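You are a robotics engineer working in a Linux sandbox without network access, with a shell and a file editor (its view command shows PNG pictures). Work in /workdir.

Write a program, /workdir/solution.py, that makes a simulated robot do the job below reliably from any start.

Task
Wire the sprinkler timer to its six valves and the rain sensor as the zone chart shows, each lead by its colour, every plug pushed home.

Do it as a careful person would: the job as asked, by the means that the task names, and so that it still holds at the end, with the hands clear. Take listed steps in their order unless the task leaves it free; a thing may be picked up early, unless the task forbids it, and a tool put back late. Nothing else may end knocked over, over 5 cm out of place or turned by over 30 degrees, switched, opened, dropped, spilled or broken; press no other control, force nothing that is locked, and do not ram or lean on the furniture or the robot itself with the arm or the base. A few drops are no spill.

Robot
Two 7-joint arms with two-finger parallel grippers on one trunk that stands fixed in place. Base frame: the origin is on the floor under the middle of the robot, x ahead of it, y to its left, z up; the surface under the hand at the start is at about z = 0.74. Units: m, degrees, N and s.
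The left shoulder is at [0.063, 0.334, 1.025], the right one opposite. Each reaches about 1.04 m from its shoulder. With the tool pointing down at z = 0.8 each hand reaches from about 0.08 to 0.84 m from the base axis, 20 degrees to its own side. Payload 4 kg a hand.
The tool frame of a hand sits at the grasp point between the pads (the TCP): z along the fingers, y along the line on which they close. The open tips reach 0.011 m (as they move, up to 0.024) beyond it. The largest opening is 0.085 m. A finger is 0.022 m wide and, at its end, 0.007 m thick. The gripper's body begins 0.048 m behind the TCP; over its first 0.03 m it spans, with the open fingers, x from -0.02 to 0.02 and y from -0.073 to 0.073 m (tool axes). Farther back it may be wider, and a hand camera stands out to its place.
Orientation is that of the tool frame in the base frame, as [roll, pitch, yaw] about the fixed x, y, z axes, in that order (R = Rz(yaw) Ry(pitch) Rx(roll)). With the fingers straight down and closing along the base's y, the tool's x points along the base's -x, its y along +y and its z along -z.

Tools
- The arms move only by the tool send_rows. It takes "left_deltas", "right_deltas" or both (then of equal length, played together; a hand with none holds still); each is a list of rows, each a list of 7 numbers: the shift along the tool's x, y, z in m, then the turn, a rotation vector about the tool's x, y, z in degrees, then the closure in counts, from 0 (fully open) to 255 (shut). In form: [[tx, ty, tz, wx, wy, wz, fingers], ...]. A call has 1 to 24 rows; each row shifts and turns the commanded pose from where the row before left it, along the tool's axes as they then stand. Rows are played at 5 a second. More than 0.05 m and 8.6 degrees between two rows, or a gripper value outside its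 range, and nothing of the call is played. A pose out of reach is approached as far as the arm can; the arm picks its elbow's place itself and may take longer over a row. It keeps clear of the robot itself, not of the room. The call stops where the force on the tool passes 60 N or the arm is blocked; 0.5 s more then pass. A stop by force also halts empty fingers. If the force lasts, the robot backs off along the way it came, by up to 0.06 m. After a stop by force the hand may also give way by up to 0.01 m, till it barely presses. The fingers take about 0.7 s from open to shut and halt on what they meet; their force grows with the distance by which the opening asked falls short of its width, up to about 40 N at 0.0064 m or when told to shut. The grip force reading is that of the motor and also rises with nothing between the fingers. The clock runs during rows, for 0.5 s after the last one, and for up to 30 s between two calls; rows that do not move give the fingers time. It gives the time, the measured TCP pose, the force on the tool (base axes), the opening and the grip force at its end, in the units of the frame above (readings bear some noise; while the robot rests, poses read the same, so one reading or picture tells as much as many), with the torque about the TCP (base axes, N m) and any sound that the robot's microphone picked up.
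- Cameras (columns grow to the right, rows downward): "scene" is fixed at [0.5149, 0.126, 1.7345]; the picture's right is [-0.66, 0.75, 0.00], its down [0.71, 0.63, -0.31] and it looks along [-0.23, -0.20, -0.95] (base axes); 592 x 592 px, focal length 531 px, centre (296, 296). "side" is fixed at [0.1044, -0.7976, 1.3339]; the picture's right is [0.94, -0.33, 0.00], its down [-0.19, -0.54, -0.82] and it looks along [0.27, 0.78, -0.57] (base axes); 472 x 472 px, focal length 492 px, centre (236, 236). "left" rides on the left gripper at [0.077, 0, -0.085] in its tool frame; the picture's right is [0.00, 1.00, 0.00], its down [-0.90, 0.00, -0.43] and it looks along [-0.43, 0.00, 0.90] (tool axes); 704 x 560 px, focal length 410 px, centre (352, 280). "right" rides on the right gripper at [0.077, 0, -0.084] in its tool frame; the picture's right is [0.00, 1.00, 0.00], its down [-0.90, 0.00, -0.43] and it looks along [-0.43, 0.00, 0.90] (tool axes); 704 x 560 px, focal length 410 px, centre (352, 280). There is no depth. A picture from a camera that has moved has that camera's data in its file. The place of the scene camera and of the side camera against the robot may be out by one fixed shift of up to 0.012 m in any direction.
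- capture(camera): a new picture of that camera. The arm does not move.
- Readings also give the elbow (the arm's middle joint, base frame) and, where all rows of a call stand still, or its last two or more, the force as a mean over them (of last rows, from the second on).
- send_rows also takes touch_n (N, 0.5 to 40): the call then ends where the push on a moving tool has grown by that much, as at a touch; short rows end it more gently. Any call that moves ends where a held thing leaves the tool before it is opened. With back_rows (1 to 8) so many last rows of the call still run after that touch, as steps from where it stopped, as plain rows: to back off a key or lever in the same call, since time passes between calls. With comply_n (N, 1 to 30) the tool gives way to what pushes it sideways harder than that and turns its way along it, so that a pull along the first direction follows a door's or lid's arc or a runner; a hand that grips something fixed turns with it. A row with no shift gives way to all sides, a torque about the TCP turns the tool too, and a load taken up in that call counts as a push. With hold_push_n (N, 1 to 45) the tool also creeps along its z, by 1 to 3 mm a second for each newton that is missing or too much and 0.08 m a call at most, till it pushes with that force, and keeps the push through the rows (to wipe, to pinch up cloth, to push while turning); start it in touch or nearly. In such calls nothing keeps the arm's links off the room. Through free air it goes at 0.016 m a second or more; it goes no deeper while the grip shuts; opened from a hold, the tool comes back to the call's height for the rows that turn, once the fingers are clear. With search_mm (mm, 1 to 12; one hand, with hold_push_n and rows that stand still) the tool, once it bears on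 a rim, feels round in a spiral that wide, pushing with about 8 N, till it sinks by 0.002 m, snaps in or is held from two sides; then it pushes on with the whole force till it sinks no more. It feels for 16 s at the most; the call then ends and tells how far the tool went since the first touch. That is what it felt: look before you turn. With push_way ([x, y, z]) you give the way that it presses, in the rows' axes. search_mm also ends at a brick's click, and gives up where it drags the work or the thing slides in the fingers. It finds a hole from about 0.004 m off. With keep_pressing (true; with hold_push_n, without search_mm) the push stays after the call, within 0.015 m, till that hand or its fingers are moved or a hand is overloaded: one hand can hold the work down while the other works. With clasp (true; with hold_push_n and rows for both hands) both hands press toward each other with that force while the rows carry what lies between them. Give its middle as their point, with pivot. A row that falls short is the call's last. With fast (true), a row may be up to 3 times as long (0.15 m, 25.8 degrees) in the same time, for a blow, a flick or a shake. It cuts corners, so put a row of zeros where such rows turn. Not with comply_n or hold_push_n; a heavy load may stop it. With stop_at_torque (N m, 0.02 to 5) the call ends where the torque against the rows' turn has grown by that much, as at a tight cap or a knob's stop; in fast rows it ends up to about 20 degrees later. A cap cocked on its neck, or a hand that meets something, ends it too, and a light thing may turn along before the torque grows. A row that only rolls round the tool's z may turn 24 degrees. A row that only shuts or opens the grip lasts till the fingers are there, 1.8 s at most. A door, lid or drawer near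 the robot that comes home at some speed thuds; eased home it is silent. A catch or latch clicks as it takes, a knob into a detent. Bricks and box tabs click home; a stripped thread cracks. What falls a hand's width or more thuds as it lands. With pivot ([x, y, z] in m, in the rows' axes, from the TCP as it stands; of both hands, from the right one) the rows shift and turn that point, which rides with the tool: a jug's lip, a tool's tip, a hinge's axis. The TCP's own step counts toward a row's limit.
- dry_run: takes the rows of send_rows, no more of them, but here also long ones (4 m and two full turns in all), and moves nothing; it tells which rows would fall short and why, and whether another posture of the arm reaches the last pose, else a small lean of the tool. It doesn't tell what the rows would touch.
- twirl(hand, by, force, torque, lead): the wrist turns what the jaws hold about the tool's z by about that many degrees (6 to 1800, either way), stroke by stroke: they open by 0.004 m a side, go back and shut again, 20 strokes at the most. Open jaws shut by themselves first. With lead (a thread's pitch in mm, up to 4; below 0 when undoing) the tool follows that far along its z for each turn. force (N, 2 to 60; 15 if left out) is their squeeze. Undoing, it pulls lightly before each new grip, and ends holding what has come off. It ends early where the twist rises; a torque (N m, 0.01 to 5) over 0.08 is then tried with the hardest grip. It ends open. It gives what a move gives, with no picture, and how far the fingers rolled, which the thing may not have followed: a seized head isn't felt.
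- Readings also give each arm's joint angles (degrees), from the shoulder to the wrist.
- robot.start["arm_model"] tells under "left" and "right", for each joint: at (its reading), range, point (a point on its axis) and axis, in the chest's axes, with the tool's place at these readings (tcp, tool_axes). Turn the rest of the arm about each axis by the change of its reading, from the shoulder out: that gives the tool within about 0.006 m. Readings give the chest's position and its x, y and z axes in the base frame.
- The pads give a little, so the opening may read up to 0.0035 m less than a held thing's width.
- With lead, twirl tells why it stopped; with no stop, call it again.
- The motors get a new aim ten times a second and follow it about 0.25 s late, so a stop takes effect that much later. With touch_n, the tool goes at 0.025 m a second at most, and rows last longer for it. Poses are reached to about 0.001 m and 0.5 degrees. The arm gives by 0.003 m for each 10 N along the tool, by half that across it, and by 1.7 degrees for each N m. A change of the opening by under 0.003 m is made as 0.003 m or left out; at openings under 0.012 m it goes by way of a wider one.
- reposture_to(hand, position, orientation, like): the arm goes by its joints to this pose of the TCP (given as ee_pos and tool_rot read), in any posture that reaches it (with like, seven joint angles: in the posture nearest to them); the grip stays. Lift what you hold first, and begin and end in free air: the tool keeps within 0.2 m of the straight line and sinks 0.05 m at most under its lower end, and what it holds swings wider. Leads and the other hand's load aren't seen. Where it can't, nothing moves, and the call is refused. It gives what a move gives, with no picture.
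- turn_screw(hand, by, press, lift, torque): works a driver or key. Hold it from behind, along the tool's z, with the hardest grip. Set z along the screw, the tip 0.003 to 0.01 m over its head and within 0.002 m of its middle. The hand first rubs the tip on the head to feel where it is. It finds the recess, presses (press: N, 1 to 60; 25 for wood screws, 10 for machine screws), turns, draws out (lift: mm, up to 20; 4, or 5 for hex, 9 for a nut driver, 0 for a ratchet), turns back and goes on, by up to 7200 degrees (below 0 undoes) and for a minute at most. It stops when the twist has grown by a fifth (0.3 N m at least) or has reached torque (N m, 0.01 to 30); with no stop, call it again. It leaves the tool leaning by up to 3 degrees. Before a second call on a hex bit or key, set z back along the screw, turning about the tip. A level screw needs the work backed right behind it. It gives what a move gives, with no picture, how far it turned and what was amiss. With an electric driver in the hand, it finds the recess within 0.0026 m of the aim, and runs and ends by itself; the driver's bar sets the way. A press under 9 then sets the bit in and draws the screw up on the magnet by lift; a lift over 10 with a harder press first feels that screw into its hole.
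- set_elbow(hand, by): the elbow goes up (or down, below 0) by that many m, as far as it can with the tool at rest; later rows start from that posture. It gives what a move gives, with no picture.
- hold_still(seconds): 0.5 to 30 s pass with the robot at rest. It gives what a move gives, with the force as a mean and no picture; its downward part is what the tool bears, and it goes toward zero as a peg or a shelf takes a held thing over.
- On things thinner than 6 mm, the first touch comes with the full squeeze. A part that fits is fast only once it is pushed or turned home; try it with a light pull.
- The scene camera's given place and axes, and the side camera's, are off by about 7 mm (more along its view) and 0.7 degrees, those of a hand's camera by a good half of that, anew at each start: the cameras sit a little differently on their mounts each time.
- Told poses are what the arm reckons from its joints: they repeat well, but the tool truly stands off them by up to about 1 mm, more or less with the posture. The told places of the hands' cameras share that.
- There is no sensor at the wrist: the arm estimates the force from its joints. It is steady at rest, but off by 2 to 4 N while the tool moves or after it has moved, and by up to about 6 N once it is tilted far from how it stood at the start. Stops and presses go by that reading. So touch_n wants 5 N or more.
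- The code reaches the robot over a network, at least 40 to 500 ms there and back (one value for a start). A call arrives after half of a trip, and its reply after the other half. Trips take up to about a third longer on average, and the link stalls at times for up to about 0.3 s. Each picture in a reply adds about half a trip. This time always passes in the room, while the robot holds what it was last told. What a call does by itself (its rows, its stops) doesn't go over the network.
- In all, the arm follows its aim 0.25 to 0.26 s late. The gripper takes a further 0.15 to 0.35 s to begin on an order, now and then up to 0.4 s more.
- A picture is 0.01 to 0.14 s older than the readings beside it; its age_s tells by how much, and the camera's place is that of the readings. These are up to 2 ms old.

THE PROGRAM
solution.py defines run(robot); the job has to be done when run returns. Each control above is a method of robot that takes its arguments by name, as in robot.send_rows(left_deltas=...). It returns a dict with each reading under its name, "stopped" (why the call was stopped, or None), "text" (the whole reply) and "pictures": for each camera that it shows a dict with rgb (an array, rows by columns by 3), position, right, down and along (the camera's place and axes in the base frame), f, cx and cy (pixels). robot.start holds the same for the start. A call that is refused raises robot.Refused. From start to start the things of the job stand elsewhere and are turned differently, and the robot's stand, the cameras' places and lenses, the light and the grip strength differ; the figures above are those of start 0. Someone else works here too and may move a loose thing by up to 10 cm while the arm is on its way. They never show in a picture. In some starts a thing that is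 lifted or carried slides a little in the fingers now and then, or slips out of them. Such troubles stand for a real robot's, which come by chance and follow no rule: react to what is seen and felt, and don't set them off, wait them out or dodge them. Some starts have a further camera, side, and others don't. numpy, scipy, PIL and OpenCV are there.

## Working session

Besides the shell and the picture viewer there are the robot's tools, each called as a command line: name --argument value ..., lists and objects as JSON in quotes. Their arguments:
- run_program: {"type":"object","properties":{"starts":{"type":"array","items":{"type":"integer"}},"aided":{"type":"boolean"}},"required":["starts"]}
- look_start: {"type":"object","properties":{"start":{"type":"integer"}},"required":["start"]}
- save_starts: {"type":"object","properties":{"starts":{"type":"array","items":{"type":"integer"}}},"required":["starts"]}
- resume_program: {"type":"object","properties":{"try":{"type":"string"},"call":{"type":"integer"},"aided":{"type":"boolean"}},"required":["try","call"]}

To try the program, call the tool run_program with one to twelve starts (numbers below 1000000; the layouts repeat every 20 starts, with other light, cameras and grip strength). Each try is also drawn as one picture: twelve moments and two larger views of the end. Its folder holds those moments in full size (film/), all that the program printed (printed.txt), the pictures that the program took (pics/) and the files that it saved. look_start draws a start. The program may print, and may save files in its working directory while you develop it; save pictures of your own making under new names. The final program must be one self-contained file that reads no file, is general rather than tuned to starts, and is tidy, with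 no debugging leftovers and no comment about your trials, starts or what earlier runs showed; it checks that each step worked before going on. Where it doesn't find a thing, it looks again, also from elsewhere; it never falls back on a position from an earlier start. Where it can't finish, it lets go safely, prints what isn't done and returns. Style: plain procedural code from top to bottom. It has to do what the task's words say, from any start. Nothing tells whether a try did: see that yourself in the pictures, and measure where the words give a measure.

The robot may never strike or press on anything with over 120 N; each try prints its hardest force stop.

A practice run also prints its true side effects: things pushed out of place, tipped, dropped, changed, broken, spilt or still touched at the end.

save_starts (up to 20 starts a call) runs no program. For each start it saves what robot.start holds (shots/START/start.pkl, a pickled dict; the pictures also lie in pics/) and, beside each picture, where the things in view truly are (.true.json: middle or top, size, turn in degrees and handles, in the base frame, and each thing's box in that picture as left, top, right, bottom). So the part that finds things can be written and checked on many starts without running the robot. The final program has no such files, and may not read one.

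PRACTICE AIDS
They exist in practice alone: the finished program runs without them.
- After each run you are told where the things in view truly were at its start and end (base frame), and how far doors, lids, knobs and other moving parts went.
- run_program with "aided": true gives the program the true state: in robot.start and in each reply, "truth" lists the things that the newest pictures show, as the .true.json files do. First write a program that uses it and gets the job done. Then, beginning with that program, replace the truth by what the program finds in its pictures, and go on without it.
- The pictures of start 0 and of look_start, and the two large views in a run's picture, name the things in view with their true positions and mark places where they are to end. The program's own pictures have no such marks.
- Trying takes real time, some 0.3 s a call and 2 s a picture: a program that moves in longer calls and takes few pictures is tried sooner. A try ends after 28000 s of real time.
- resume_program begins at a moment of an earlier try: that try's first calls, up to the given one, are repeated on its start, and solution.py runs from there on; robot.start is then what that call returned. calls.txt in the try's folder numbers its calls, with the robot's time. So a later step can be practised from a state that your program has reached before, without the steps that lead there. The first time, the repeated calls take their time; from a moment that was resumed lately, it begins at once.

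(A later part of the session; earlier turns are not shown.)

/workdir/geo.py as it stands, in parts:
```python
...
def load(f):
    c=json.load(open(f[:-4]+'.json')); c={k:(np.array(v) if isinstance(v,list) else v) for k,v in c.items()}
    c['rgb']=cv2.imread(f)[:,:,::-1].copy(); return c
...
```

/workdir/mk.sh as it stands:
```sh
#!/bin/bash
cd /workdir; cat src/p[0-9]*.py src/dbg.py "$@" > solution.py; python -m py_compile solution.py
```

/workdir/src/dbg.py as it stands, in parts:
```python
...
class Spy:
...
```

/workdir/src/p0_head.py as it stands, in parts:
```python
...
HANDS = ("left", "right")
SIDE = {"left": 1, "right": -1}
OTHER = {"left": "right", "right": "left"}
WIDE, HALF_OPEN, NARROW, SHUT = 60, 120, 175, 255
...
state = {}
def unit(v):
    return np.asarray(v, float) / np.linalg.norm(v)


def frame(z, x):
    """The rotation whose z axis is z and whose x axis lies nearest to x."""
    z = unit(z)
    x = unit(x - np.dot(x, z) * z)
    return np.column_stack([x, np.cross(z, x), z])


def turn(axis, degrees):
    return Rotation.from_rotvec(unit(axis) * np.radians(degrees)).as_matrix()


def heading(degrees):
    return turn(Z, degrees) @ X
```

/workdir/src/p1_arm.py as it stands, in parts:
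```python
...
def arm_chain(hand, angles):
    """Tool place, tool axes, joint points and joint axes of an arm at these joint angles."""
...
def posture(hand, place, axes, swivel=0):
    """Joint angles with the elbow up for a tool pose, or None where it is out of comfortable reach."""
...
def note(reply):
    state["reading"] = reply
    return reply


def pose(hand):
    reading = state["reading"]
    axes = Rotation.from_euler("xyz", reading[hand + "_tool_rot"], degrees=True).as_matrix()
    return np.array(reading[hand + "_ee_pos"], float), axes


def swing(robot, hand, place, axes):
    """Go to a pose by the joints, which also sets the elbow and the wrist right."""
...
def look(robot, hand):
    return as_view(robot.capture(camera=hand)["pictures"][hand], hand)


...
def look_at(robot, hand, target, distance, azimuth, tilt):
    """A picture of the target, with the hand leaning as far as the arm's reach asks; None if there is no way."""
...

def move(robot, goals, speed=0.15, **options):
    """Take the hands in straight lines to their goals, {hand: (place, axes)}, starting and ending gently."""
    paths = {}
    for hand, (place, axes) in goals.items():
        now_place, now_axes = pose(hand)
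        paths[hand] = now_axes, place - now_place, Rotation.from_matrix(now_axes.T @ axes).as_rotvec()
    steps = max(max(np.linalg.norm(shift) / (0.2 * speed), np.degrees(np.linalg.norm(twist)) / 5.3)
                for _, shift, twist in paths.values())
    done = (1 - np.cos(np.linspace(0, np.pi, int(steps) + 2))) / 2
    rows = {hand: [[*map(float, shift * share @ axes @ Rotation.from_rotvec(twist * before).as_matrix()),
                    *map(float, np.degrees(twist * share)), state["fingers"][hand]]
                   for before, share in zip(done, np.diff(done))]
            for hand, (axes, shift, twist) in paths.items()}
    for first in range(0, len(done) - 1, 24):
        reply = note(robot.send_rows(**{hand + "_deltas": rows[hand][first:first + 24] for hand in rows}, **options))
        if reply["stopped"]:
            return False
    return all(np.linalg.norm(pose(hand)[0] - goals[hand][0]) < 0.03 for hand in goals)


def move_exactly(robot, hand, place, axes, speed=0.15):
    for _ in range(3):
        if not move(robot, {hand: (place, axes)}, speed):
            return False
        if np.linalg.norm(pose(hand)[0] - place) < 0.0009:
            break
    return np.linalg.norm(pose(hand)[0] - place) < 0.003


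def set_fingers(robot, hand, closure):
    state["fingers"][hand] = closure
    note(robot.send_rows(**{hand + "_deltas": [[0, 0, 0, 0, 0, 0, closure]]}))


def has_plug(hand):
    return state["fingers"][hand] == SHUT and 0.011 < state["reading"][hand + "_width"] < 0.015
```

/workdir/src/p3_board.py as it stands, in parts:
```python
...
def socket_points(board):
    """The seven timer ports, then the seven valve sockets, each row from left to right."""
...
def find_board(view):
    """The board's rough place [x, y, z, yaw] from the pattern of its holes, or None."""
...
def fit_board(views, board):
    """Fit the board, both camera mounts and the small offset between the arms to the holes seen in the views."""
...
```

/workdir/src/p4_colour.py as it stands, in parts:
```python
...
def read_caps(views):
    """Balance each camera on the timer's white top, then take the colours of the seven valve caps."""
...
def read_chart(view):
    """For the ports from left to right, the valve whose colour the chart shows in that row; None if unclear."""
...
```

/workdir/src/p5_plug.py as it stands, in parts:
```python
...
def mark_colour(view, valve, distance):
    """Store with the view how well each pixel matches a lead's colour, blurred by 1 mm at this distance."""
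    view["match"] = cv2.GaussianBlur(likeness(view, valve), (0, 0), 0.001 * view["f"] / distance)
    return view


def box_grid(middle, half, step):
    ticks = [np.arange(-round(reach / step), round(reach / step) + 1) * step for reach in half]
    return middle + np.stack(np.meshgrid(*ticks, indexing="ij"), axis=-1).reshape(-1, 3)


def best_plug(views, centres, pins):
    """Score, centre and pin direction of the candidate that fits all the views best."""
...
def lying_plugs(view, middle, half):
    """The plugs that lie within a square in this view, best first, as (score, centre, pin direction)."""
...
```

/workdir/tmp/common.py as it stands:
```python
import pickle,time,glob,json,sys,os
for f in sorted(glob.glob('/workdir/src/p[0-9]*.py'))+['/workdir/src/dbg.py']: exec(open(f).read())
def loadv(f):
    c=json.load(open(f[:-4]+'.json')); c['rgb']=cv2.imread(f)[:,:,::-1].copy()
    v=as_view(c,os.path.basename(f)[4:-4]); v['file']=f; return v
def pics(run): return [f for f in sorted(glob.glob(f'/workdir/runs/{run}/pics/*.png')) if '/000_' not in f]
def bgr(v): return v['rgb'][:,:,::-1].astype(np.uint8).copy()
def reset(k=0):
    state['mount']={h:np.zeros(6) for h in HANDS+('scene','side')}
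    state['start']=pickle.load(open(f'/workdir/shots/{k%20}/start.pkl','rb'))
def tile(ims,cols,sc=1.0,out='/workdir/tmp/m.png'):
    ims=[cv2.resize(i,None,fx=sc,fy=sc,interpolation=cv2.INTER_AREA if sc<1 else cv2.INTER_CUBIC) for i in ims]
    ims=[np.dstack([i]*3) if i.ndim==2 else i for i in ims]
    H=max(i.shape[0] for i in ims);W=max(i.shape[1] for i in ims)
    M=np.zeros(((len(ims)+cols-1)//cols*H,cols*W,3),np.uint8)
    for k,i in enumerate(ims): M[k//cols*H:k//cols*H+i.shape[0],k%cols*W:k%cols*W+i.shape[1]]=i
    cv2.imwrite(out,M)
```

View /workdir/tmp/m.png

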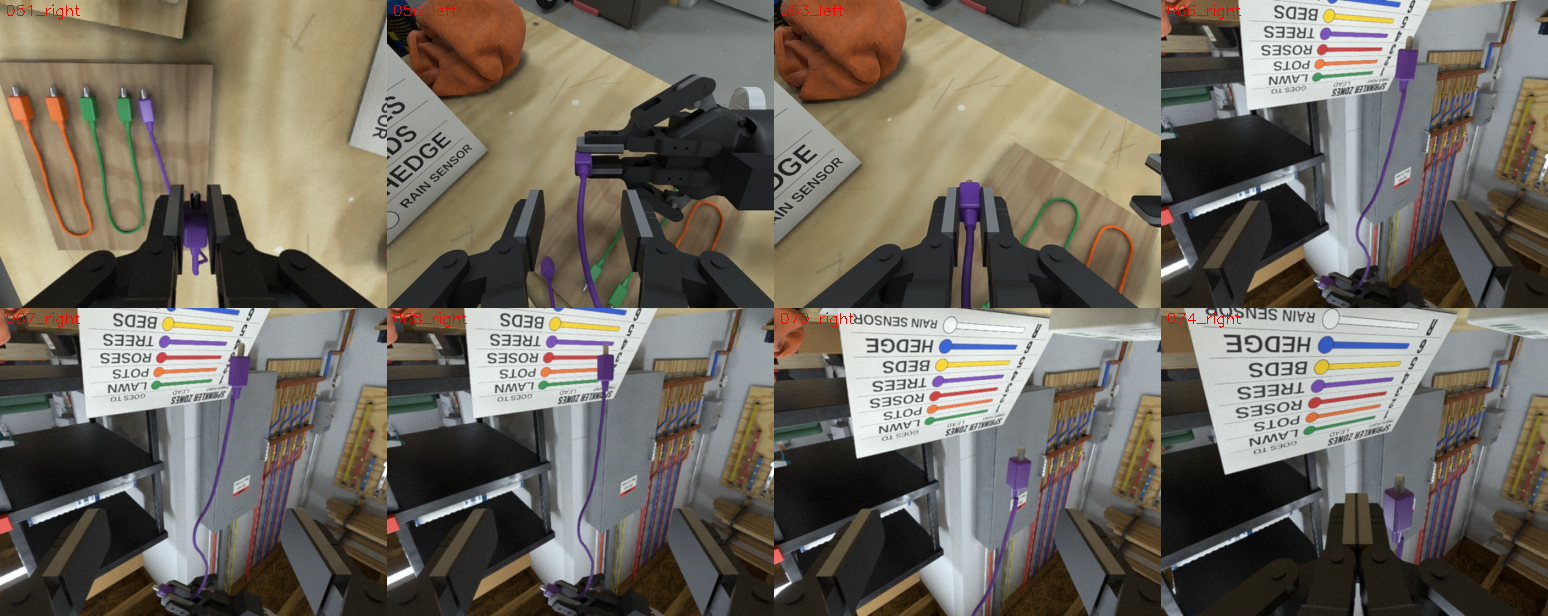

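View /workdir/tmp/a.png

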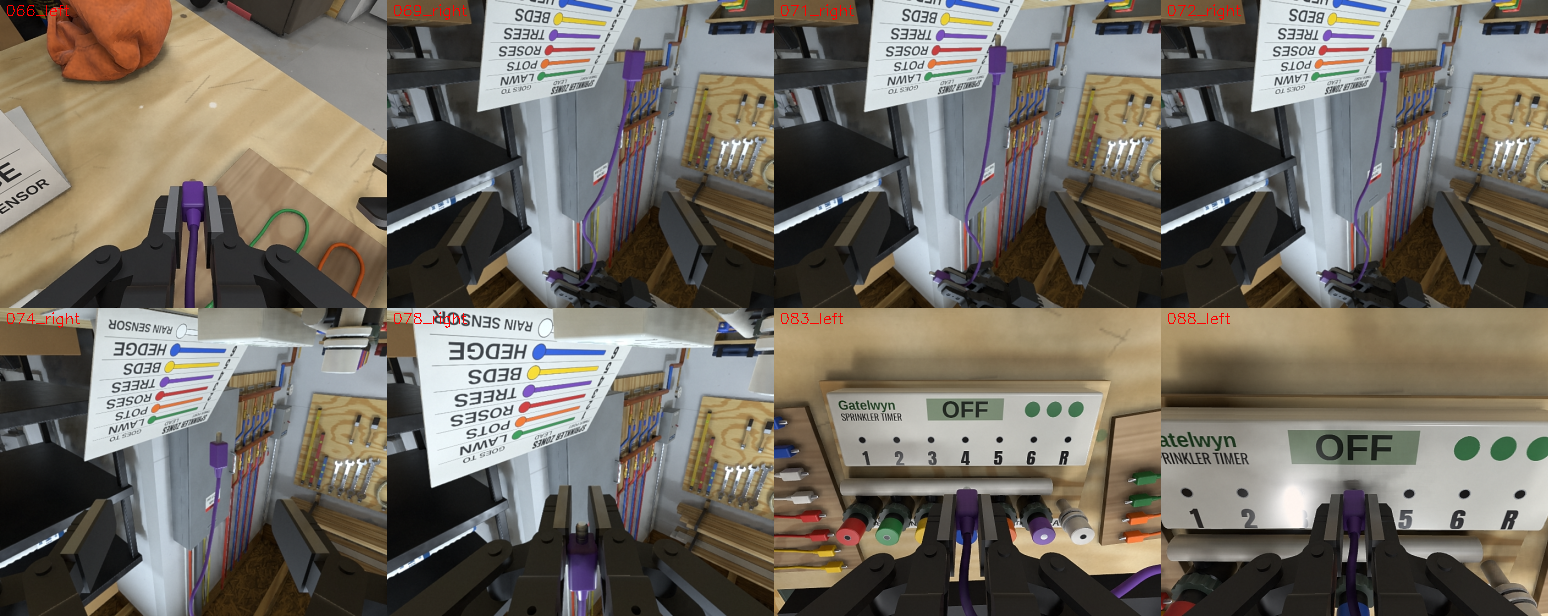

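```bash
cd /workdir && python - <<'E'
import re
s=open('src/p1_arm.py').read()
old=s[s.index("    steps = max(max(np.linalg.norm(shift)"):s.index("    rows = {hand:")]
new='''    steps = max(max(np.linalg.norm(shift) / (0.2 * speed), np.degrees(np.linalg.norm(twist)) / 8)
                for _, shift, twist in paths.values())
    pace = np.convolve(np.ones(int(steps) + 1), np.ones(min(4, int(steps) + 1)))
    done = np.append(0, np.cumsum(pace)) / pace.sum()
'''
s=s.replace(old,new).replace("def move(robot, goals, speed=0.15,","def move(robot, goals, speed=0.2,")
s=s[:s.index("def move_exactly")]+s[s.index("def set_fingers"):]
open('src/p1_arm.py','w').write(s)
E
cat > src/t_full.py <<'E'
def front_grip(centre, pin, approach, depth=0.0185):
    return centre + 0.014 * pin - depth * approach, frame(approach, pin)


def rear_grip(centre, pin, ahead):
    return centre - 0.021 * pin, frame(pin, ahead)


def shifted(tool_pose, shift):
    return tool_pose[0] + shift, tool_pose[1]


def arm_line(hand, place, axes):
    angles = posture(hand, place, axes)
    if angles is None or angles[3] > 135:
        return None
    corners = [*arm_chain(hand, angles)[2][[0, 1, 3, 5]], place - 0.2 * axes[:, 2]]
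    return np.concatenate([np.linspace(a, b, 8) for a, b in zip(corners, corners[1:])])


def clearance(poses):
    lines = [arm_line(hand, *poses[hand]) for hand in HANDS]
    if any(line is None for line in lines):
        return 0
    return np.linalg.norm(lines[0][:, None] - lines[1], axis=2).min()


def plan_meeting(A, wish):
    s = SIDE[A]; B = OTHER[A]
    for share in np.linspace(0, 1, 11):
        for psi in range(-10, 51, 5):
            f, n = heading(s * psi), heading(s * (psi - 90))
            a = np.sin(np.radians(55)) * f - np.cos(np.radians(55)) * Z
            H = (1 - share) * (wish + 0.06 * f) + share * np.array([0.48, 0.22 * s, 0]); H[2] = 0.895
            c = H - 0.06 * f
            high = rear_grip(H + 0.28 * Z, a, f)
            room = min(clearance({A: front_grip(H, a, n), B: rear_grip(H, a, f)}),
                       clearance({A: front_grip(c + 0.1 * Z, -Z, n, 0), B: high}),
                       clearance({A: front_grip(c + 0.09 * Z, -Z, n, 0.11), B: high}))
            if room > 0.21:
                print('MEET', share, psi, H, room)
                return H, a, n, f
    print('NO MEETING')


def park(robot, hand):
    place, axes = pose(hand)
    if place[2] < 1.03:
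        move(robot, {hand: (np.array([place[0], place[1], 1.05]), axes)})
    return swing(robot, hand, np.array([0.42, 0.36 * SIDE[hand], 1.08]), frame(-Z, X))


def survey(robot):
    park(robot,'right')
    v=look_at(robot,'left',np.array([0.43,-0.04,0.80]),0.42,180,25)
    b=find_board(v); print('BOARD',b)
    c=np.array([b[0],b[1],0.80])
    chart=look_at(robot,'left',c+0.26*X+0.05*Z,0.42,180,50)
    vs=[v]+[look_at(robot,'left',c,0.31,az,25) for az in (-90,0,90)]
    park(robot,'left')
    vs+=[look_at(robot,'right',c,0.31,az,25) for az in (-90,0,90)]
    print(fit_board(vs+[chart],b),state['board'],state['mount'])
    read_caps(vs)
    state['chart']=read_chart(chart); print(state['chart'])


def handover(robot,A,B,c,a,f):
    g=shifted(rear_grip(c,a,f),(state['board'][B]-state['board'][A])[:3])
    state['fingers'][B]=HALF_OPEN-20
    move(robot,{B:shifted(g,-0.06*a)})
    look(robot,B)
    move(robot,{B:g},0.06)
    set_fingers(robot,B,SHUT); print('   forceA',state['reading'][A+'_contact_force'], 'rel',(pose(A)[0]-pose(B)[0])@pose(B)[1]*1000)
    set_fingers(robot,A,NARROW)
    move(robot,{A:shifted(pose(A),-0.09*pose(A)[1][:,2])},0.12)
    look(robot,A)
    look(robot,B)
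    return has_plug(B)


def insert(robot,B,socket,ahead):
    g=rear_grip(socket+0.012*Z,-Z,ahead)
    still={B+'_deltas':[[0,0,0,0,0,0,SHUT]]*3}
    look(robot,B)
    for k in range(3):
        move(robot,{B:shifted(g,0.024*Z)},0.08)
        if k:
            for d in (X,Y*0.7,-X,-Y*0.7,X,0*X): move(robot,{B:shifted(g,0.017*Z+0.02*d)},0.08)
        move(robot,{B:shifted(g,0.018*Z)},0.04)
        r=note(robot.send_rows(**still,hold_push_n=40,search_mm=5))
        print('SEAT',k,(pose(B)[0]-g[0])*1000,'snap' in r['text'])
        if 'snap' not in r['text']:
            look(robot,B)
            r=note(robot.send_rows(**{B+'_deltas':[[0,0,0,0,0,0,SHUT]]*8},hold_push_n=45))
            print('PUSH',k,(pose(B)[0]-g[0])*1000,'snap' in r['text'])
        look(robot,B)
        if 'snap' in r['text']: break
        move(robot,{B:shifted(pose(B),0.04*Z)},0.06)
    set_fingers(robot,B,NARROW)
    move(robot,{B:shifted(pose(B),0.04*Z)},0.06)
    return 'snap' in r['text']


def wire(robot,A,valve):
    B=OTHER[A]; s=SIDE[A]
    state['colour']=['red','green','yellow','blue','orange','purple','white'][valve]
    print('==== LEAD',state['colour'])
    P=socket_points(state['board'][B]); port=P[state['chart'].index(valve)]; sock=P[7+valve]
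    b=state['board'][A]
    if pose(B)[0][1]*-s<0.3: park(robot,B)
    swing(robot,A,np.array([b[0],b[1]+0.20*s,1.0]),frame(-Z,-s*Y))
    set_fingers(robot,A,NARROW)
    v=mark_colour(look(robot,A),valve,0.35)
    plugs=lying_plugs(v,np.array([b[0],b[1]+0.33*s,b[2]+0.0155]),0.22); print('PLUGS',plugs)
    plugs.sort(key=lambda p:p[1][0])
    _,c,a=plugs[0]; other=plugs[-1][1]
    H,ah,n,f=plan_meeting(A,other)
    move(robot,{A:shifted(front_grip(c,a,-Z),0.09*Z)})
    swing(robot,B,*shifted(rear_grip(H,ah,f),-0.24*s*Y+0.14*Z))
    v2=mark_colour(look(robot,A),valve,0.2)
    sc,c2,a2=lying_plugs(v2,c,0.012)[0]; print('NEAR',sc,c2,a2,(c2-c)*1000)
    g=front_grip(c2,a2,-Z)
    move(robot,{A:shifted(g,0.018*Z)})
    move(robot,{A:g},0.03,touch_n=14)
    print('TOUCH',(pose(A)[0]-g[0])*1000)
    set_fingers(robot,A,SHUT)
    move(robot,{A:shifted(pose(A),0.125*Z-0.02*a2)},0.12)
    look(robot,A)
    if not has_plug(A): return False
    move(robot,{A:front_grip(H,ah,n)},0.12)
    if not handover(robot,A,B,H,ah,f): return False
    guess=H-0.06*f
    state['fingers'][A]=0
    g=rear_grip(H,ah,f)
    move(robot,{B:shifted(g,0.125*Z),A:front_grip(guess+0.09*Z,-Z,n,0.11)},0.06)
    look(robot,A)
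    move(robot,{B:shifted(g,0.168*Z)},0.005)
    move(robot,{B:shifted(g,0.28*Z)},0.05)
    for k in range(3): v1=mark_colour(look(robot,A),valve,0.2)
    print('GUESS',guess)
    pins=[unit(i*f-Z) for i in (-0.15,-0.07,0,0.07,0.15)]
    cand=guess+box_grid(np.zeros(3),(0.05,0,0.025),0.001)@frame(Z,f).T
    sc,c,a=best_plug([v1],cand,pins)
    print('DANGLE',sc,c,a,None if c is None else ((c-guess)@f,(c-guess)@n,(c-guess)[2]))
    if sc<0.6: c=guess
    c=(c+guess)/2*[1,1,0]+c*Z
    move(robot,{A:front_grip(c,-Z,n,0.06)},0.1)
    look(robot,A)
    move(robot,{A:front_grip(c,-Z,n,0.005)},0.08)
    set_fingers(robot,A,SHUT)
    look(robot,A)
    if not has_plug(A): return False
    move(robot,{A:shifted(pose(A),0.10*Z)},0.1)
    f2,n2=heading(-15*s),heading(-105*s)
    H2=port-0.11*f2; H2[2]=1.0
    move(robot,{B:rear_grip(port+0.24*Z,turn(np.cross(f2,Z),10)@-Z,f2),A:front_grip(H2-0.02*f2,-Z,n2,0.005)},0.1)
    look(robot,A)
    move(robot,{B:rear_grip(port+0.12*Z,-Z,f2),A:front_grip(H2,-Z,n2,0.005)},0.1)
    if not insert(robot,B,port,f2): return False
    move(robot,{B:rear_grip(port+0.27*Z-0.02*f2,-Z,f2)},0.15)
    if not handover(robot,A,B,H2,-Z,f2): return False
    move(robot,{A:shifted(pose(A),0.14*s*Y+0.08*Z)})
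    ahead=heading(state['board'][B][3])
    move(robot,{B:rear_grip(sock+0.11*Z,-Z,ahead)},0.08)
    ok=insert(robot,B,sock,ahead)
    move(robot,{B:shifted(pose(B),0.12*Z)},0.15)
    move(robot,{B:(np.array([port[0]-0.02,state['board'][B][1],1.03]),pose(B)[1])})
    look(robot,B)
    if 'side' in state['start']['pictures']: robot.capture(camera='side')
    return ok


def run(robot):
    robot=Spy(robot)
    state.update(start=robot.start, reading=robot.start, mount={h:np.zeros(6) for h in HANDS},fingers={h:0 for h in HANDS})
    survey(robot)
    park(robot,'right')
    for A,valve in (('right',5),('right',1),('right',4),('left',3),('left',6),('left',0),('left',2)):
        if not wire(robot,A,valve): print('FAILED'); break
    print((' '*100+'\n')*40)
E
./mk.sh src/t_full.py; python - <<'E'
exec(open('/workdir/tmp/common.py').read())
exec(open('/workdir/src/t_full.py').read())
reset(0)
L=pickle.load(open('/workdir/tmp/layouts.pkl','rb'))
for k in (0,2,5,11,16,18):
    y=sorted(L[k]['yellow plug'])[-1]; o=sorted(L[k]['orange plug'])[-1]
    print('layout',k)
    for A,w in [('right',np.array(o)+0.068*i*X) for i in (2,1,0)]+[('left',np.array(y)+0.068*i*X) for i in (3,1,0)]:
        print(A[0],w,end=' '); plan_meeting(A,w)
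    b=[y[0]+0.085,(y[1]+o[1])/2,0.74,0]
    P=socket_points(b)
    for A,ip in (('right',0),('right',3),('left',2),('left',6)):
        s=SIDE[A];B=OTHER[A];port=P[ip]
        f2,n2=heading(-15*s),heading(-105*s); H2=port-0.11*f2; H2[2]=1.0
        ga=front_grip(H2-0.02*f2,-Z,n2,0.005)
        print('  ',A[0],ip,[round(clearance({A:ga,B:g}),2) for g in (rear_grip(port+0.24*Z,turn(np.cross(f2,Z),10)@-Z,f2),rear_grip(port,-Z,f2),rear_grip(port+0.27*Z-0.02*f2,-Z,f2),rear_grip(H2+0.06*Z,-Z,f2))],posture(A,*ga).round(),turn(np.cross(f2,Z),10)@-Z)
E
```

```text
layout 0
r [ 0.514 -0.33   0.755] MEET 0.0 25 [ 0.5684 -0.3554  0.895 ] 0.24651604838735242
r [ 0.446 -0.33   0.755] MEET 0.0 25 [ 0.5004 -0.3554  0.895 ] 0.21188387899067138
r [ 0.378 -0.33   0.755] MEET 0.2 30 [ 0.44  -0.332  0.895] 0.21155926087617027
l [0.541 0.138 0.755] MEET 0.0 -10 [0.6001 0.1276 0.895 ] 0.2106200978192361
l [0.405 0.138 0.755] MEET 0.0 -5 [0.4648 0.1328 0.895 ] 0.2120180730074952
l [0.337 0.138 0.755] MEET 0.0 0 [0.397 0.138 0.895] 0.216651272064781
   r 0 [np.float64(0.34), np.float64(0.24), np.float64(0.35), np.float64(0.32)] [  1.  50.   0. 121. -76.  92.  -9.] [ 0.1677  0.0449 -0.9848]
   r 3 [np.float64(0.32), np.float64(0.24), np.float64(0.33), np.float64(0.29)] [-16.  50.   0. 118. -60.  96. -10.] [ 0.1677  0.0449 -0.9848]
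   l 2 [np.float64(0.34), np.float64(0.24), np.float64(0.35), np.float64(0.32)] [  8.  50.   0. 120. -83.  91. -10.] [ 0.1677 -0.0449 -0.9848]
   l 6 [np.float64(0.34), np.float64(0.24), np.float64(0.38), np.float64(0.35)] [  28.   52.    0.  112. -102.   86.  -16.] [ 0.1677 -0.0449 -0.9848]
layout 2
r [ 0.454 -0.387  0.755] MEET 0.0 40 [ 0.5    -0.4256  0.895 ] 0.24527304148129833
r [ 0.386 -0.387  0.755] MEET 0.0 45 [ 0.4284 -0.4294  0.895 ] 0.2136121725519727
r [ 0.318 -0.387  0.755] MEET 0.7000000000000001 20 [ 0.4483 -0.2763  0.895 ] 0.21253735110357
l [0.492 0.09  0.755] MEET 0.0 -10 [0.5511 0.0796 0.895 ] 0.2368794672581324
l [0.356 0.09  0.755] MEET 0.0 -10 [0.4151 0.0796 0.895 ] 0.22321537015175463
l [0.288 0.09  0.755] MEET 0.2 -5 [0.3742 0.1118 0.895 ] 0.21324956608956458
   r 0 [np.float64(0.33), np.float64(0.24), np.float64(0.34), np.float64(0.31)] [ -9.  49.   0. 129. -66.  91.  -1.] [ 0.1677  0.0449 -0.9848]
   r 3 [np.float64(0.31), np.float64(0.24), np.float64(0.32), np.float64(0.27)] [-26.  50.   0. 123. -49.  95.  -5.] [ 0.1677  0.0449 -0.9848]
   l 2 [np.float64(0.34), np.float64(0.24), np.float64(0.35), np.float64(0.32)] [ 18.  49.   0. 127. -93.  90.  -4.] [ 0.1677 -0.0449 -0.9848]
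   l 6 [np.float64(0.34), np.float64(0.24), np.float64(0.38), np.float64(0.36)] [  37.   51.    0.  114. -112.   84.  -14.] [ 0.1677 -0.0449 -0.9848]
layout 5
r [ 0.501 -0.375  0.755] MEET 0.0 45 [ 0.5434 -0.4174  0.895 ] 0.29960171367339467
r [ 0.433 -0.375  0.755] MEET 0.0 35 [ 0.4821 -0.4094  0.895 ] 0.21679960893959788
r [ 0.365 -0.375  0.755] MEET 0.4 30 [ 0.4422 -0.331   0.895 ] 0.2137754865503991
l [0.522 0.087 0.755] MEET 0.0 -10 [0.5811 0.0766 0.895 ] 0.23972973336805706
l [0.386 0.087 0.755] MEET 0.0 -10 [0.4451 0.0766 0.895 ] 0.22851573894075733
l [0.318 0.087 0.755] MEET 0.0 -10 [0.3771 0.0766 0.895 ] 0.22369066431792117
   r 0 [np.float64(0.33), np.float64(0.24), np.float64(0.34), np.float64(0.31)] [ -7.  49.   0. 124. -68.  92.  -6.] [ 0.1677  0.0449 -0.9848]
   r 3 [np.float64(0.31), np.float64(0.24), np.float64(0.32), np.float64(0.27)] [-23.  50.   0. 119. -52.  97.  -9.] [ 0.1677  0.0449 -0.9848]
   l 2 [np.float64(0.34), np.float64(0.24), np.float64(0.35), np.float64(0.33)] [ 16.  50.   0. 122. -91.  90.  -8.] [ 0.1677 -0.0449 -0.9848]
   l 6 [np.float64(0.34), np.float64(0.24), np.float64(0.38), np.float64(0.36)] [  35.   52.    0.  110. -109.   84.  -17.] [ 0.1677 -0.0449 -0.9848]
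layout 11
r [ 0.563 -0.265  0.755] MEET 0.0 10 [ 0.6221 -0.2754  0.895 ] 0.2338278744096967
r [ 0.495 -0.265  0.755] MEET 0.0 10 [ 0.5541 -0.2754  0.895 ] 0.21196812191754816
r [ 0.427 -0.265  0.755] MEET 0.0 20 [ 0.4834 -0.2855  0.895 ] 0.2222009535085216
l [0.582 0.2   0.755] MEET 0.0 0 [0.642 0.2   0.895] 0.22847068664097664
l [0.446 0.2   0.755] MEET 0.0 5 [0.5058 0.2052 0.895 ] 0.21589667232174056
l [0.378 0.2   0.755] MEET 0.0 10 [0.4371 0.2104 0.895 ] 0.21356301588701856
   r 0 [np.float64(0.34), np.float64(0.24), np.float64(0.37), np.float64(0.33)] [  9.  51.   0. 112. -84.  92. -16.] [ 0.1677  0.0449 -0.9848]
   r 3 [np.float64(0.33), np.float64(0.24), np.float64(0.35), np.float64(0.31)] [ -6.  51.   0. 113. -70.  96. -15.] [ 0.1677  0.0449 -0.9848]
   l 2 [np.float64(0.34), np.float64(0.24), np.float64(0.35), np.float64(0.31)] [ -2.  51.   0. 113. -74.  94. -15.] [ 0.1677 -0.0449 -0.9848]
   l 6 [np.float64(0.34), np.float64(0.24), np.float64(0.38), np.float64(0.34)] [ 18.  52.   0. 109. -93.  89. -19.] [ 0.1677 -0.0449 -0.9848]
layout 16
r [ 0.505 -0.17   0.755] MEET 0.0 0 [ 0.565 -0.17   0.895] 0.23044180035861467
r [ 0.437 -0.17   0.755] MEET 0.0 0 [ 0.497 -0.17   0.895] 0.21454597646643003
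r [ 0.369 -0.17   0.755] MEET 0.0 5 [ 0.4288 -0.1752  0.895 ] 0.21679256937398908
l [0.54  0.297 0.755] MEET 0.0 20 [0.5964 0.3175 0.895 ] 0.25224877106363264
l [0.404 0.297 0.755] MEET 0.0 30 [0.456 0.327 0.895] 0.2260444114077056
l [0.336 0.297 0.755] MEET 0.5 20 [0.4362 0.2688 0.895 ] 0.2101248263332931
   r 0 [np.float64(0.34), np.float64(0.24), np.float64(0.38), np.float64(0.34)] [ 24.  51.   0. 115. -98.  88. -14.] [ 0.1677  0.0449 -0.9848]
   r 3 [np.float64(0.34), np.float64(0.24), np.float64(0.35), np.float64(0.32)] [  8.  50.   0. 120. -84.  91. -10.] [ 0.1677  0.0449 -0.9848]
   l 2 [np.float64(0.32), np.float64(0.24), np.float64(0.33), np.float64(0.29)] [-16.  50.   0. 118. -59.  96. -10.] [ 0.1677 -0.0449 -0.9848]
   l 6 [np.float64(0.34), np.float64(0.24), np.float64(0.35), np.float64(0.32)] [  6.  50.   0. 121. -81.  92.  -9.] [ 0.1677 -0.0449 -0.9848]
layout 18
r [ 0.447 -0.224  0.755] MEET 0.0 10 [ 0.5061 -0.2344  0.895 ] 0.2204963047872541
r [ 0.379 -0.224  0.755] MEET 0.0 15 [ 0.437  -0.2395  0.895 ] 0.21188548201038615
r [ 0.311 -0.224  0.755] MEET 0.6000000000000001 15 [ 0.4356 -0.2278  0.895 ] 0.22038828086572404
l [0.478 0.242 0.755] MEET 0.0 10 [0.5371 0.2524 0.895 ] 0.21900180721321344
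l [0.342 0.242 0.755] MEET 0.5 15 [0.44   0.2388 0.895 ] 0.21389602580015438
l [0.274 0.242 0.755] MEET 0.7000000000000001 15 [0.4356 0.2313 0.895 ] 0.21734206828163266
   r 0 [np.float64(0.33), np.float64(0.24), np.float64(0.34), np.float64(0.32)] [ 19.  49.   0. 129. -94.  90.  -2.] [ 0.1677  0.0449 -0.9848]
   r 3 [np.float64(0.33), np.float64(0.24), np.float64(0.34), np.float64(0.32)] [  0.  49.   0. 133. -75.  90.   2.] [ 0.1677  0.0449 -0.9848]
   l 2 [np.float64(0.33), np.float64(0.24), np.float64(0.34), np.float64(0.31)] [-10.  49.   0. 132. -65.  90.   1.] [ 0.1677 -0.0449 -0.9848]
   l 6 [np.float64(0.33), np.float64(0.24), np.float64(0.34), np.float64(0.32)] [ 16.  49.   0. 130. -91.  90.  -1.] [ 0.1677 -0.0449 -0.9848]
```

run_program --starts '[0,9,16,11]' --aided true

```text
start 0: the program ran to its end; ended at 774 s after 332 calls; force stops 0; side effects: none; picture: runs/012_start0/film.png
truly, at the start (base frame, m): orange lead middle [0.365, -0.431, 0.752]; orange plug middle [0.342, -0.331, 0.755], turned -159.0 degrees; orange plug middle [0.378, -0.33, 0.755], turned -51.0 degrees; yellow lead middle [0.319, 0.238, 0.752]; yellow plug middle [0.301, 0.138, 0.755], turned -106.0 degrees; yellow plug middle [0.337, 0.138, 0.755], turned -66.0 degrees; red lead middle [0.387, 0.239, 0.752]; red plug middle [0.369, 0.138, 0.755], turned -49.0 degrees; red plug middle [0.405, 0.138, 0.755], turned -82.0 degrees; white lead middle [0.454, 0.239, 0.752]; white plug middle [0.437, 0.138, 0.755], turned -72.0 degrees; white plug middle [0.473, 0.139, 0.755], turned -30.0 degrees; green lead middle [0.433, -0.427, 0.752]; green plug middle [0.41, -0.328, 0.755], turned -74.0 degrees; green plug middle [0.446, -0.326, 0.755], turned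 5.0 degrees; blue lead middle [0.523, 0.239, 0.752]
truly, at the end (base frame, m): orange lead middle [0.449, 0.081, 0.9]; orange plug middle [0.497, 0.169, 0.82], turned 102.0 degrees; orange plug middle [0.38, 0.059, 0.839], turned 86.0 degrees; yellow lead middle [0.335, 0.317, 0.752]; yellow plug middle [0.311, 0.218, 0.755], turned 46.0 degrees; red lead middle [0.403, 0.313, 0.752]; white lead middle [0.47, 0.306, 0.752]; green lead middle [0.425, 0.159, 0.88]; green plug middle [0.499, 0.206, 0.824], turned 100.0 degrees; green plug middle [0.414, 0.165, 0.805], turned 176.0 degrees; blue lead middle [0.464, -0.084, 0.818]; blue plug middle [0.485, 0.026, 0.809], turned 72.0 degrees; blue plug middle [0.399, -0.072, 0.749], turned -164.0 degrees; purple lead middle [0.433, 0.025, 0.904]; purple plug middle [0.491, 0.098, 0.814], turned 102.0 degrees; purple plug middle [0.376, 0.014, 0.835], turned 87.0 degrees

start 9: the program ran to its end; ended at 707 s after 357 calls; force stops 0; side effects: sz white lead b is still touched; sz white lead is still touched; picture: runs/012_start9/film.png
truly, at the start (base frame, m): orange lead middle [0.309, -0.476, 0.752]; orange plug middle [0.286, -0.376, 0.755], turned -159.0 degrees; orange plug middle [0.322, -0.375, 0.755], turned -52.0 degrees; yellow lead middle [0.253, 0.197, 0.752]; yellow plug middle [0.24, 0.096, 0.755], turned -103.0 degrees; yellow plug middle [0.276, 0.098, 0.755], turned -63.0 degrees; red lead middle [0.321, 0.201, 0.752]; red plug middle [0.308, 0.1, 0.755], turned -46.0 degrees; red plug middle [0.344, 0.102, 0.755], turned -79.0 degrees; white lead middle [0.388, 0.205, 0.752]; white plug middle [0.376, 0.104, 0.755], turned -69.0 degrees; white plug middle [0.412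, 0.106, 0.755], turned -27.0 degrees; green lead middle [0.377, -0.473, 0.752]; green plug middle [0.354, -0.373, 0.755], turned -74.0 degrees; green plug middle [0.39, -0.372, 0.755], turned 4.0 degrees; blue lead middle [0.457, 0.209, 0.752]
truly, at the end (base frame, m): orange lead middle [0.363, -0.151, 0.888]; orange plug middle [0.418, -0.069, 0.802], turned 105.0 degrees; orange plug middle [0.296, -0.173, 0.83], turned 83.0 degrees; yellow lead middle [0.253, 0.197, 0.752]; yellow plug middle [0.24, 0.096, 0.755], turned -177.0 degrees; yellow plug middle [0.276, 0.098, 0.755], turned -177.0 degrees; red lead middle [0.321, 0.201, 0.752]; red plug middle [0.308, 0.1, 0.755], turned -177.0 degrees; red plug middle [0.343, 0.102, 0.755], turned -120.0 degrees; white lead middle [0.357, -0.238, 0.965]; white plug middle [0.396, -0.248, 0.802], turned 75.0 degrees; white plug middle [0.291, -0.218, 0.984], turned 75.0 degrees; green lead middle [0.359, -0.044, 0.908]; green plug middle [0.422, -0.034, 0.802], turned 104.0 degrees; green plug middle [0.312, -0.039, 0.83], turned 83.0 degrees; blue lead middle [0.36, -0.147, 0.902]

start 16: the program ran to its end; ended at 681 s after 327 calls; force stops 2, the hardest at 65 N; side effects: none; picture: runs/012_start16/film.png
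truly, at the start (base frame, m): orange lead middle [0.363, -0.272, 0.752]; orange plug middle [0.334, -0.174, 0.755], turned -155.0 degrees; orange plug middle [0.369, -0.17, 0.755], turned -48.0 degrees; yellow lead middle [0.318, 0.397, 0.752]; yellow plug middle [0.3, 0.297, 0.755], turned -106.0 degrees; yellow plug middle [0.336, 0.297, 0.755], turned -66.0 degrees; red lead middle [0.386, 0.398, 0.752]; red plug middle [0.368, 0.297, 0.755], turned -49.0 degrees; red plug middle [0.404, 0.297, 0.755], turned -82.0 degrees; white lead middle [0.454, 0.398, 0.752]; white plug middle [0.436, 0.297, 0.755], turned -72.0 degrees; white plug middle [0.472, 0.297, 0.755], turned -30.0 degrees; green lead middle [0.43, -0.264, 0.752]; green plug middle [0.401, -0.166, 0.755], turned -70.0 degrees; green plug middle [0.437, -0.162, 0.755], turned 8.0 degrees; blue lead middle [0.522, 0.398, 0.752]
truly, at the end (base frame, m): orange lead middle [0.482, 0.166, 0.901]; orange plug middle [0.541, 0.237, 0.802], turned 104.0 degrees; orange plug middle [0.422, 0.131, 0.83], turned 85.0 degrees; yellow lead middle [0.337, 0.479, 0.752]; yellow plug middle [0.315, 0.379, 0.755], turned -96.0 degrees; yellow plug middle [0.353, 0.378, 0.755], turned -104.0 degrees; red lead middle [0.407, 0.477, 0.752]; red plug middle [0.384, 0.378, 0.755], turned -87.0 degrees; red plug middle [0.42, 0.376, 0.755], turned -99.0 degrees; white lead middle [0.474, 0.475, 0.752]; white plug middle [0.451, 0.375, 0.755], turned -91.0 degrees; white plug middle [0.487, 0.373, 0.755], turned -114.0 degrees; green lead middle [0.453, 0.236, 0.829]; green plug middle [0.543, 0.273, 0.803], turned 103.0 degrees; green plug middle [0.36, 0.264, 0.75], turned -143.0 degrees; blue lead middle [0.44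, 0.1, 0.874]

start 11: the program ran to its end; ended at 1123 s after 534 calls; force stops 0; side effects: none; picture: runs/012_start11/film.png
truly, at the start (base frame, m): orange lead middle [0.406, -0.365, 0.752]; orange plug middle [0.391, -0.264, 0.755], turned -163.0 degrees; orange plug middle [0.427, -0.265, 0.755], turned -56.0 degrees; yellow lead middle [0.361, 0.3, 0.752]; yellow plug middle [0.342, 0.2, 0.755], turned -107.0 degrees; yellow plug middle [0.378, 0.2, 0.755], turned -67.0 degrees; red lead middle [0.43, 0.3, 0.752]; red plug middle [0.41, 0.199, 0.755], turned -50.0 degrees; red plug middle [0.446, 0.199, 0.755], turned -83.0 degrees; white lead middle [0.497, 0.299, 0.752]; white plug middle [0.478, 0.198, 0.755], turned -73.0 degrees; white plug middle [0.514, 0.198, 0.755], turned -31.0 degrees; green lead middle [0.474, -0.367, 0.752]; green plug middle [0.459, -0.266, 0.755], turned -79.0 degrees; green plug middle [0.495, -0.267, 0.755], turned 0.0 degrees; blue lead middle [0.566, 0.297, 0.752]
truly, at the end (base frame, m): orange lead middle [0.481, 0.114, 0.863]; orange plug middle [0.552, 0.197, 0.809], turned 96.0 degrees; orange plug middle [0.418, 0.11, 0.834], turned 74.0 degrees; yellow lead middle [0.462, 0.006, 0.836]; yellow plug middle [0.525, 0.093, 0.806], turned 65.0 degrees; yellow plug middle [0.447, 0.027, 0.761], turned 157.0 degrees; red lead middle [0.526, 0.267, 0.858]; red plug middle [0.543, 0.163, 0.809], turned 63.0 degrees; red plug middle [0.529, 0.304, 0.768], turned 111.0 degrees; white lead middle [0.431, 0.02, 0.831]; white plug middle [0.507, 0.023, 0.804], turned 63.0 degrees; white plug middle [0.395, 0.023, 0.831], turned 74.0 degrees; green lead middle [0.498, 0.238, 0.913]; green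 plug middle [0.561, 0.232, 0.81], turned 93.0 degrees; green plug middle [0.452, 0.241, 0.838], turned 76.0 degrees; blue lead middle [0.487, 0.135, 0.895]
```

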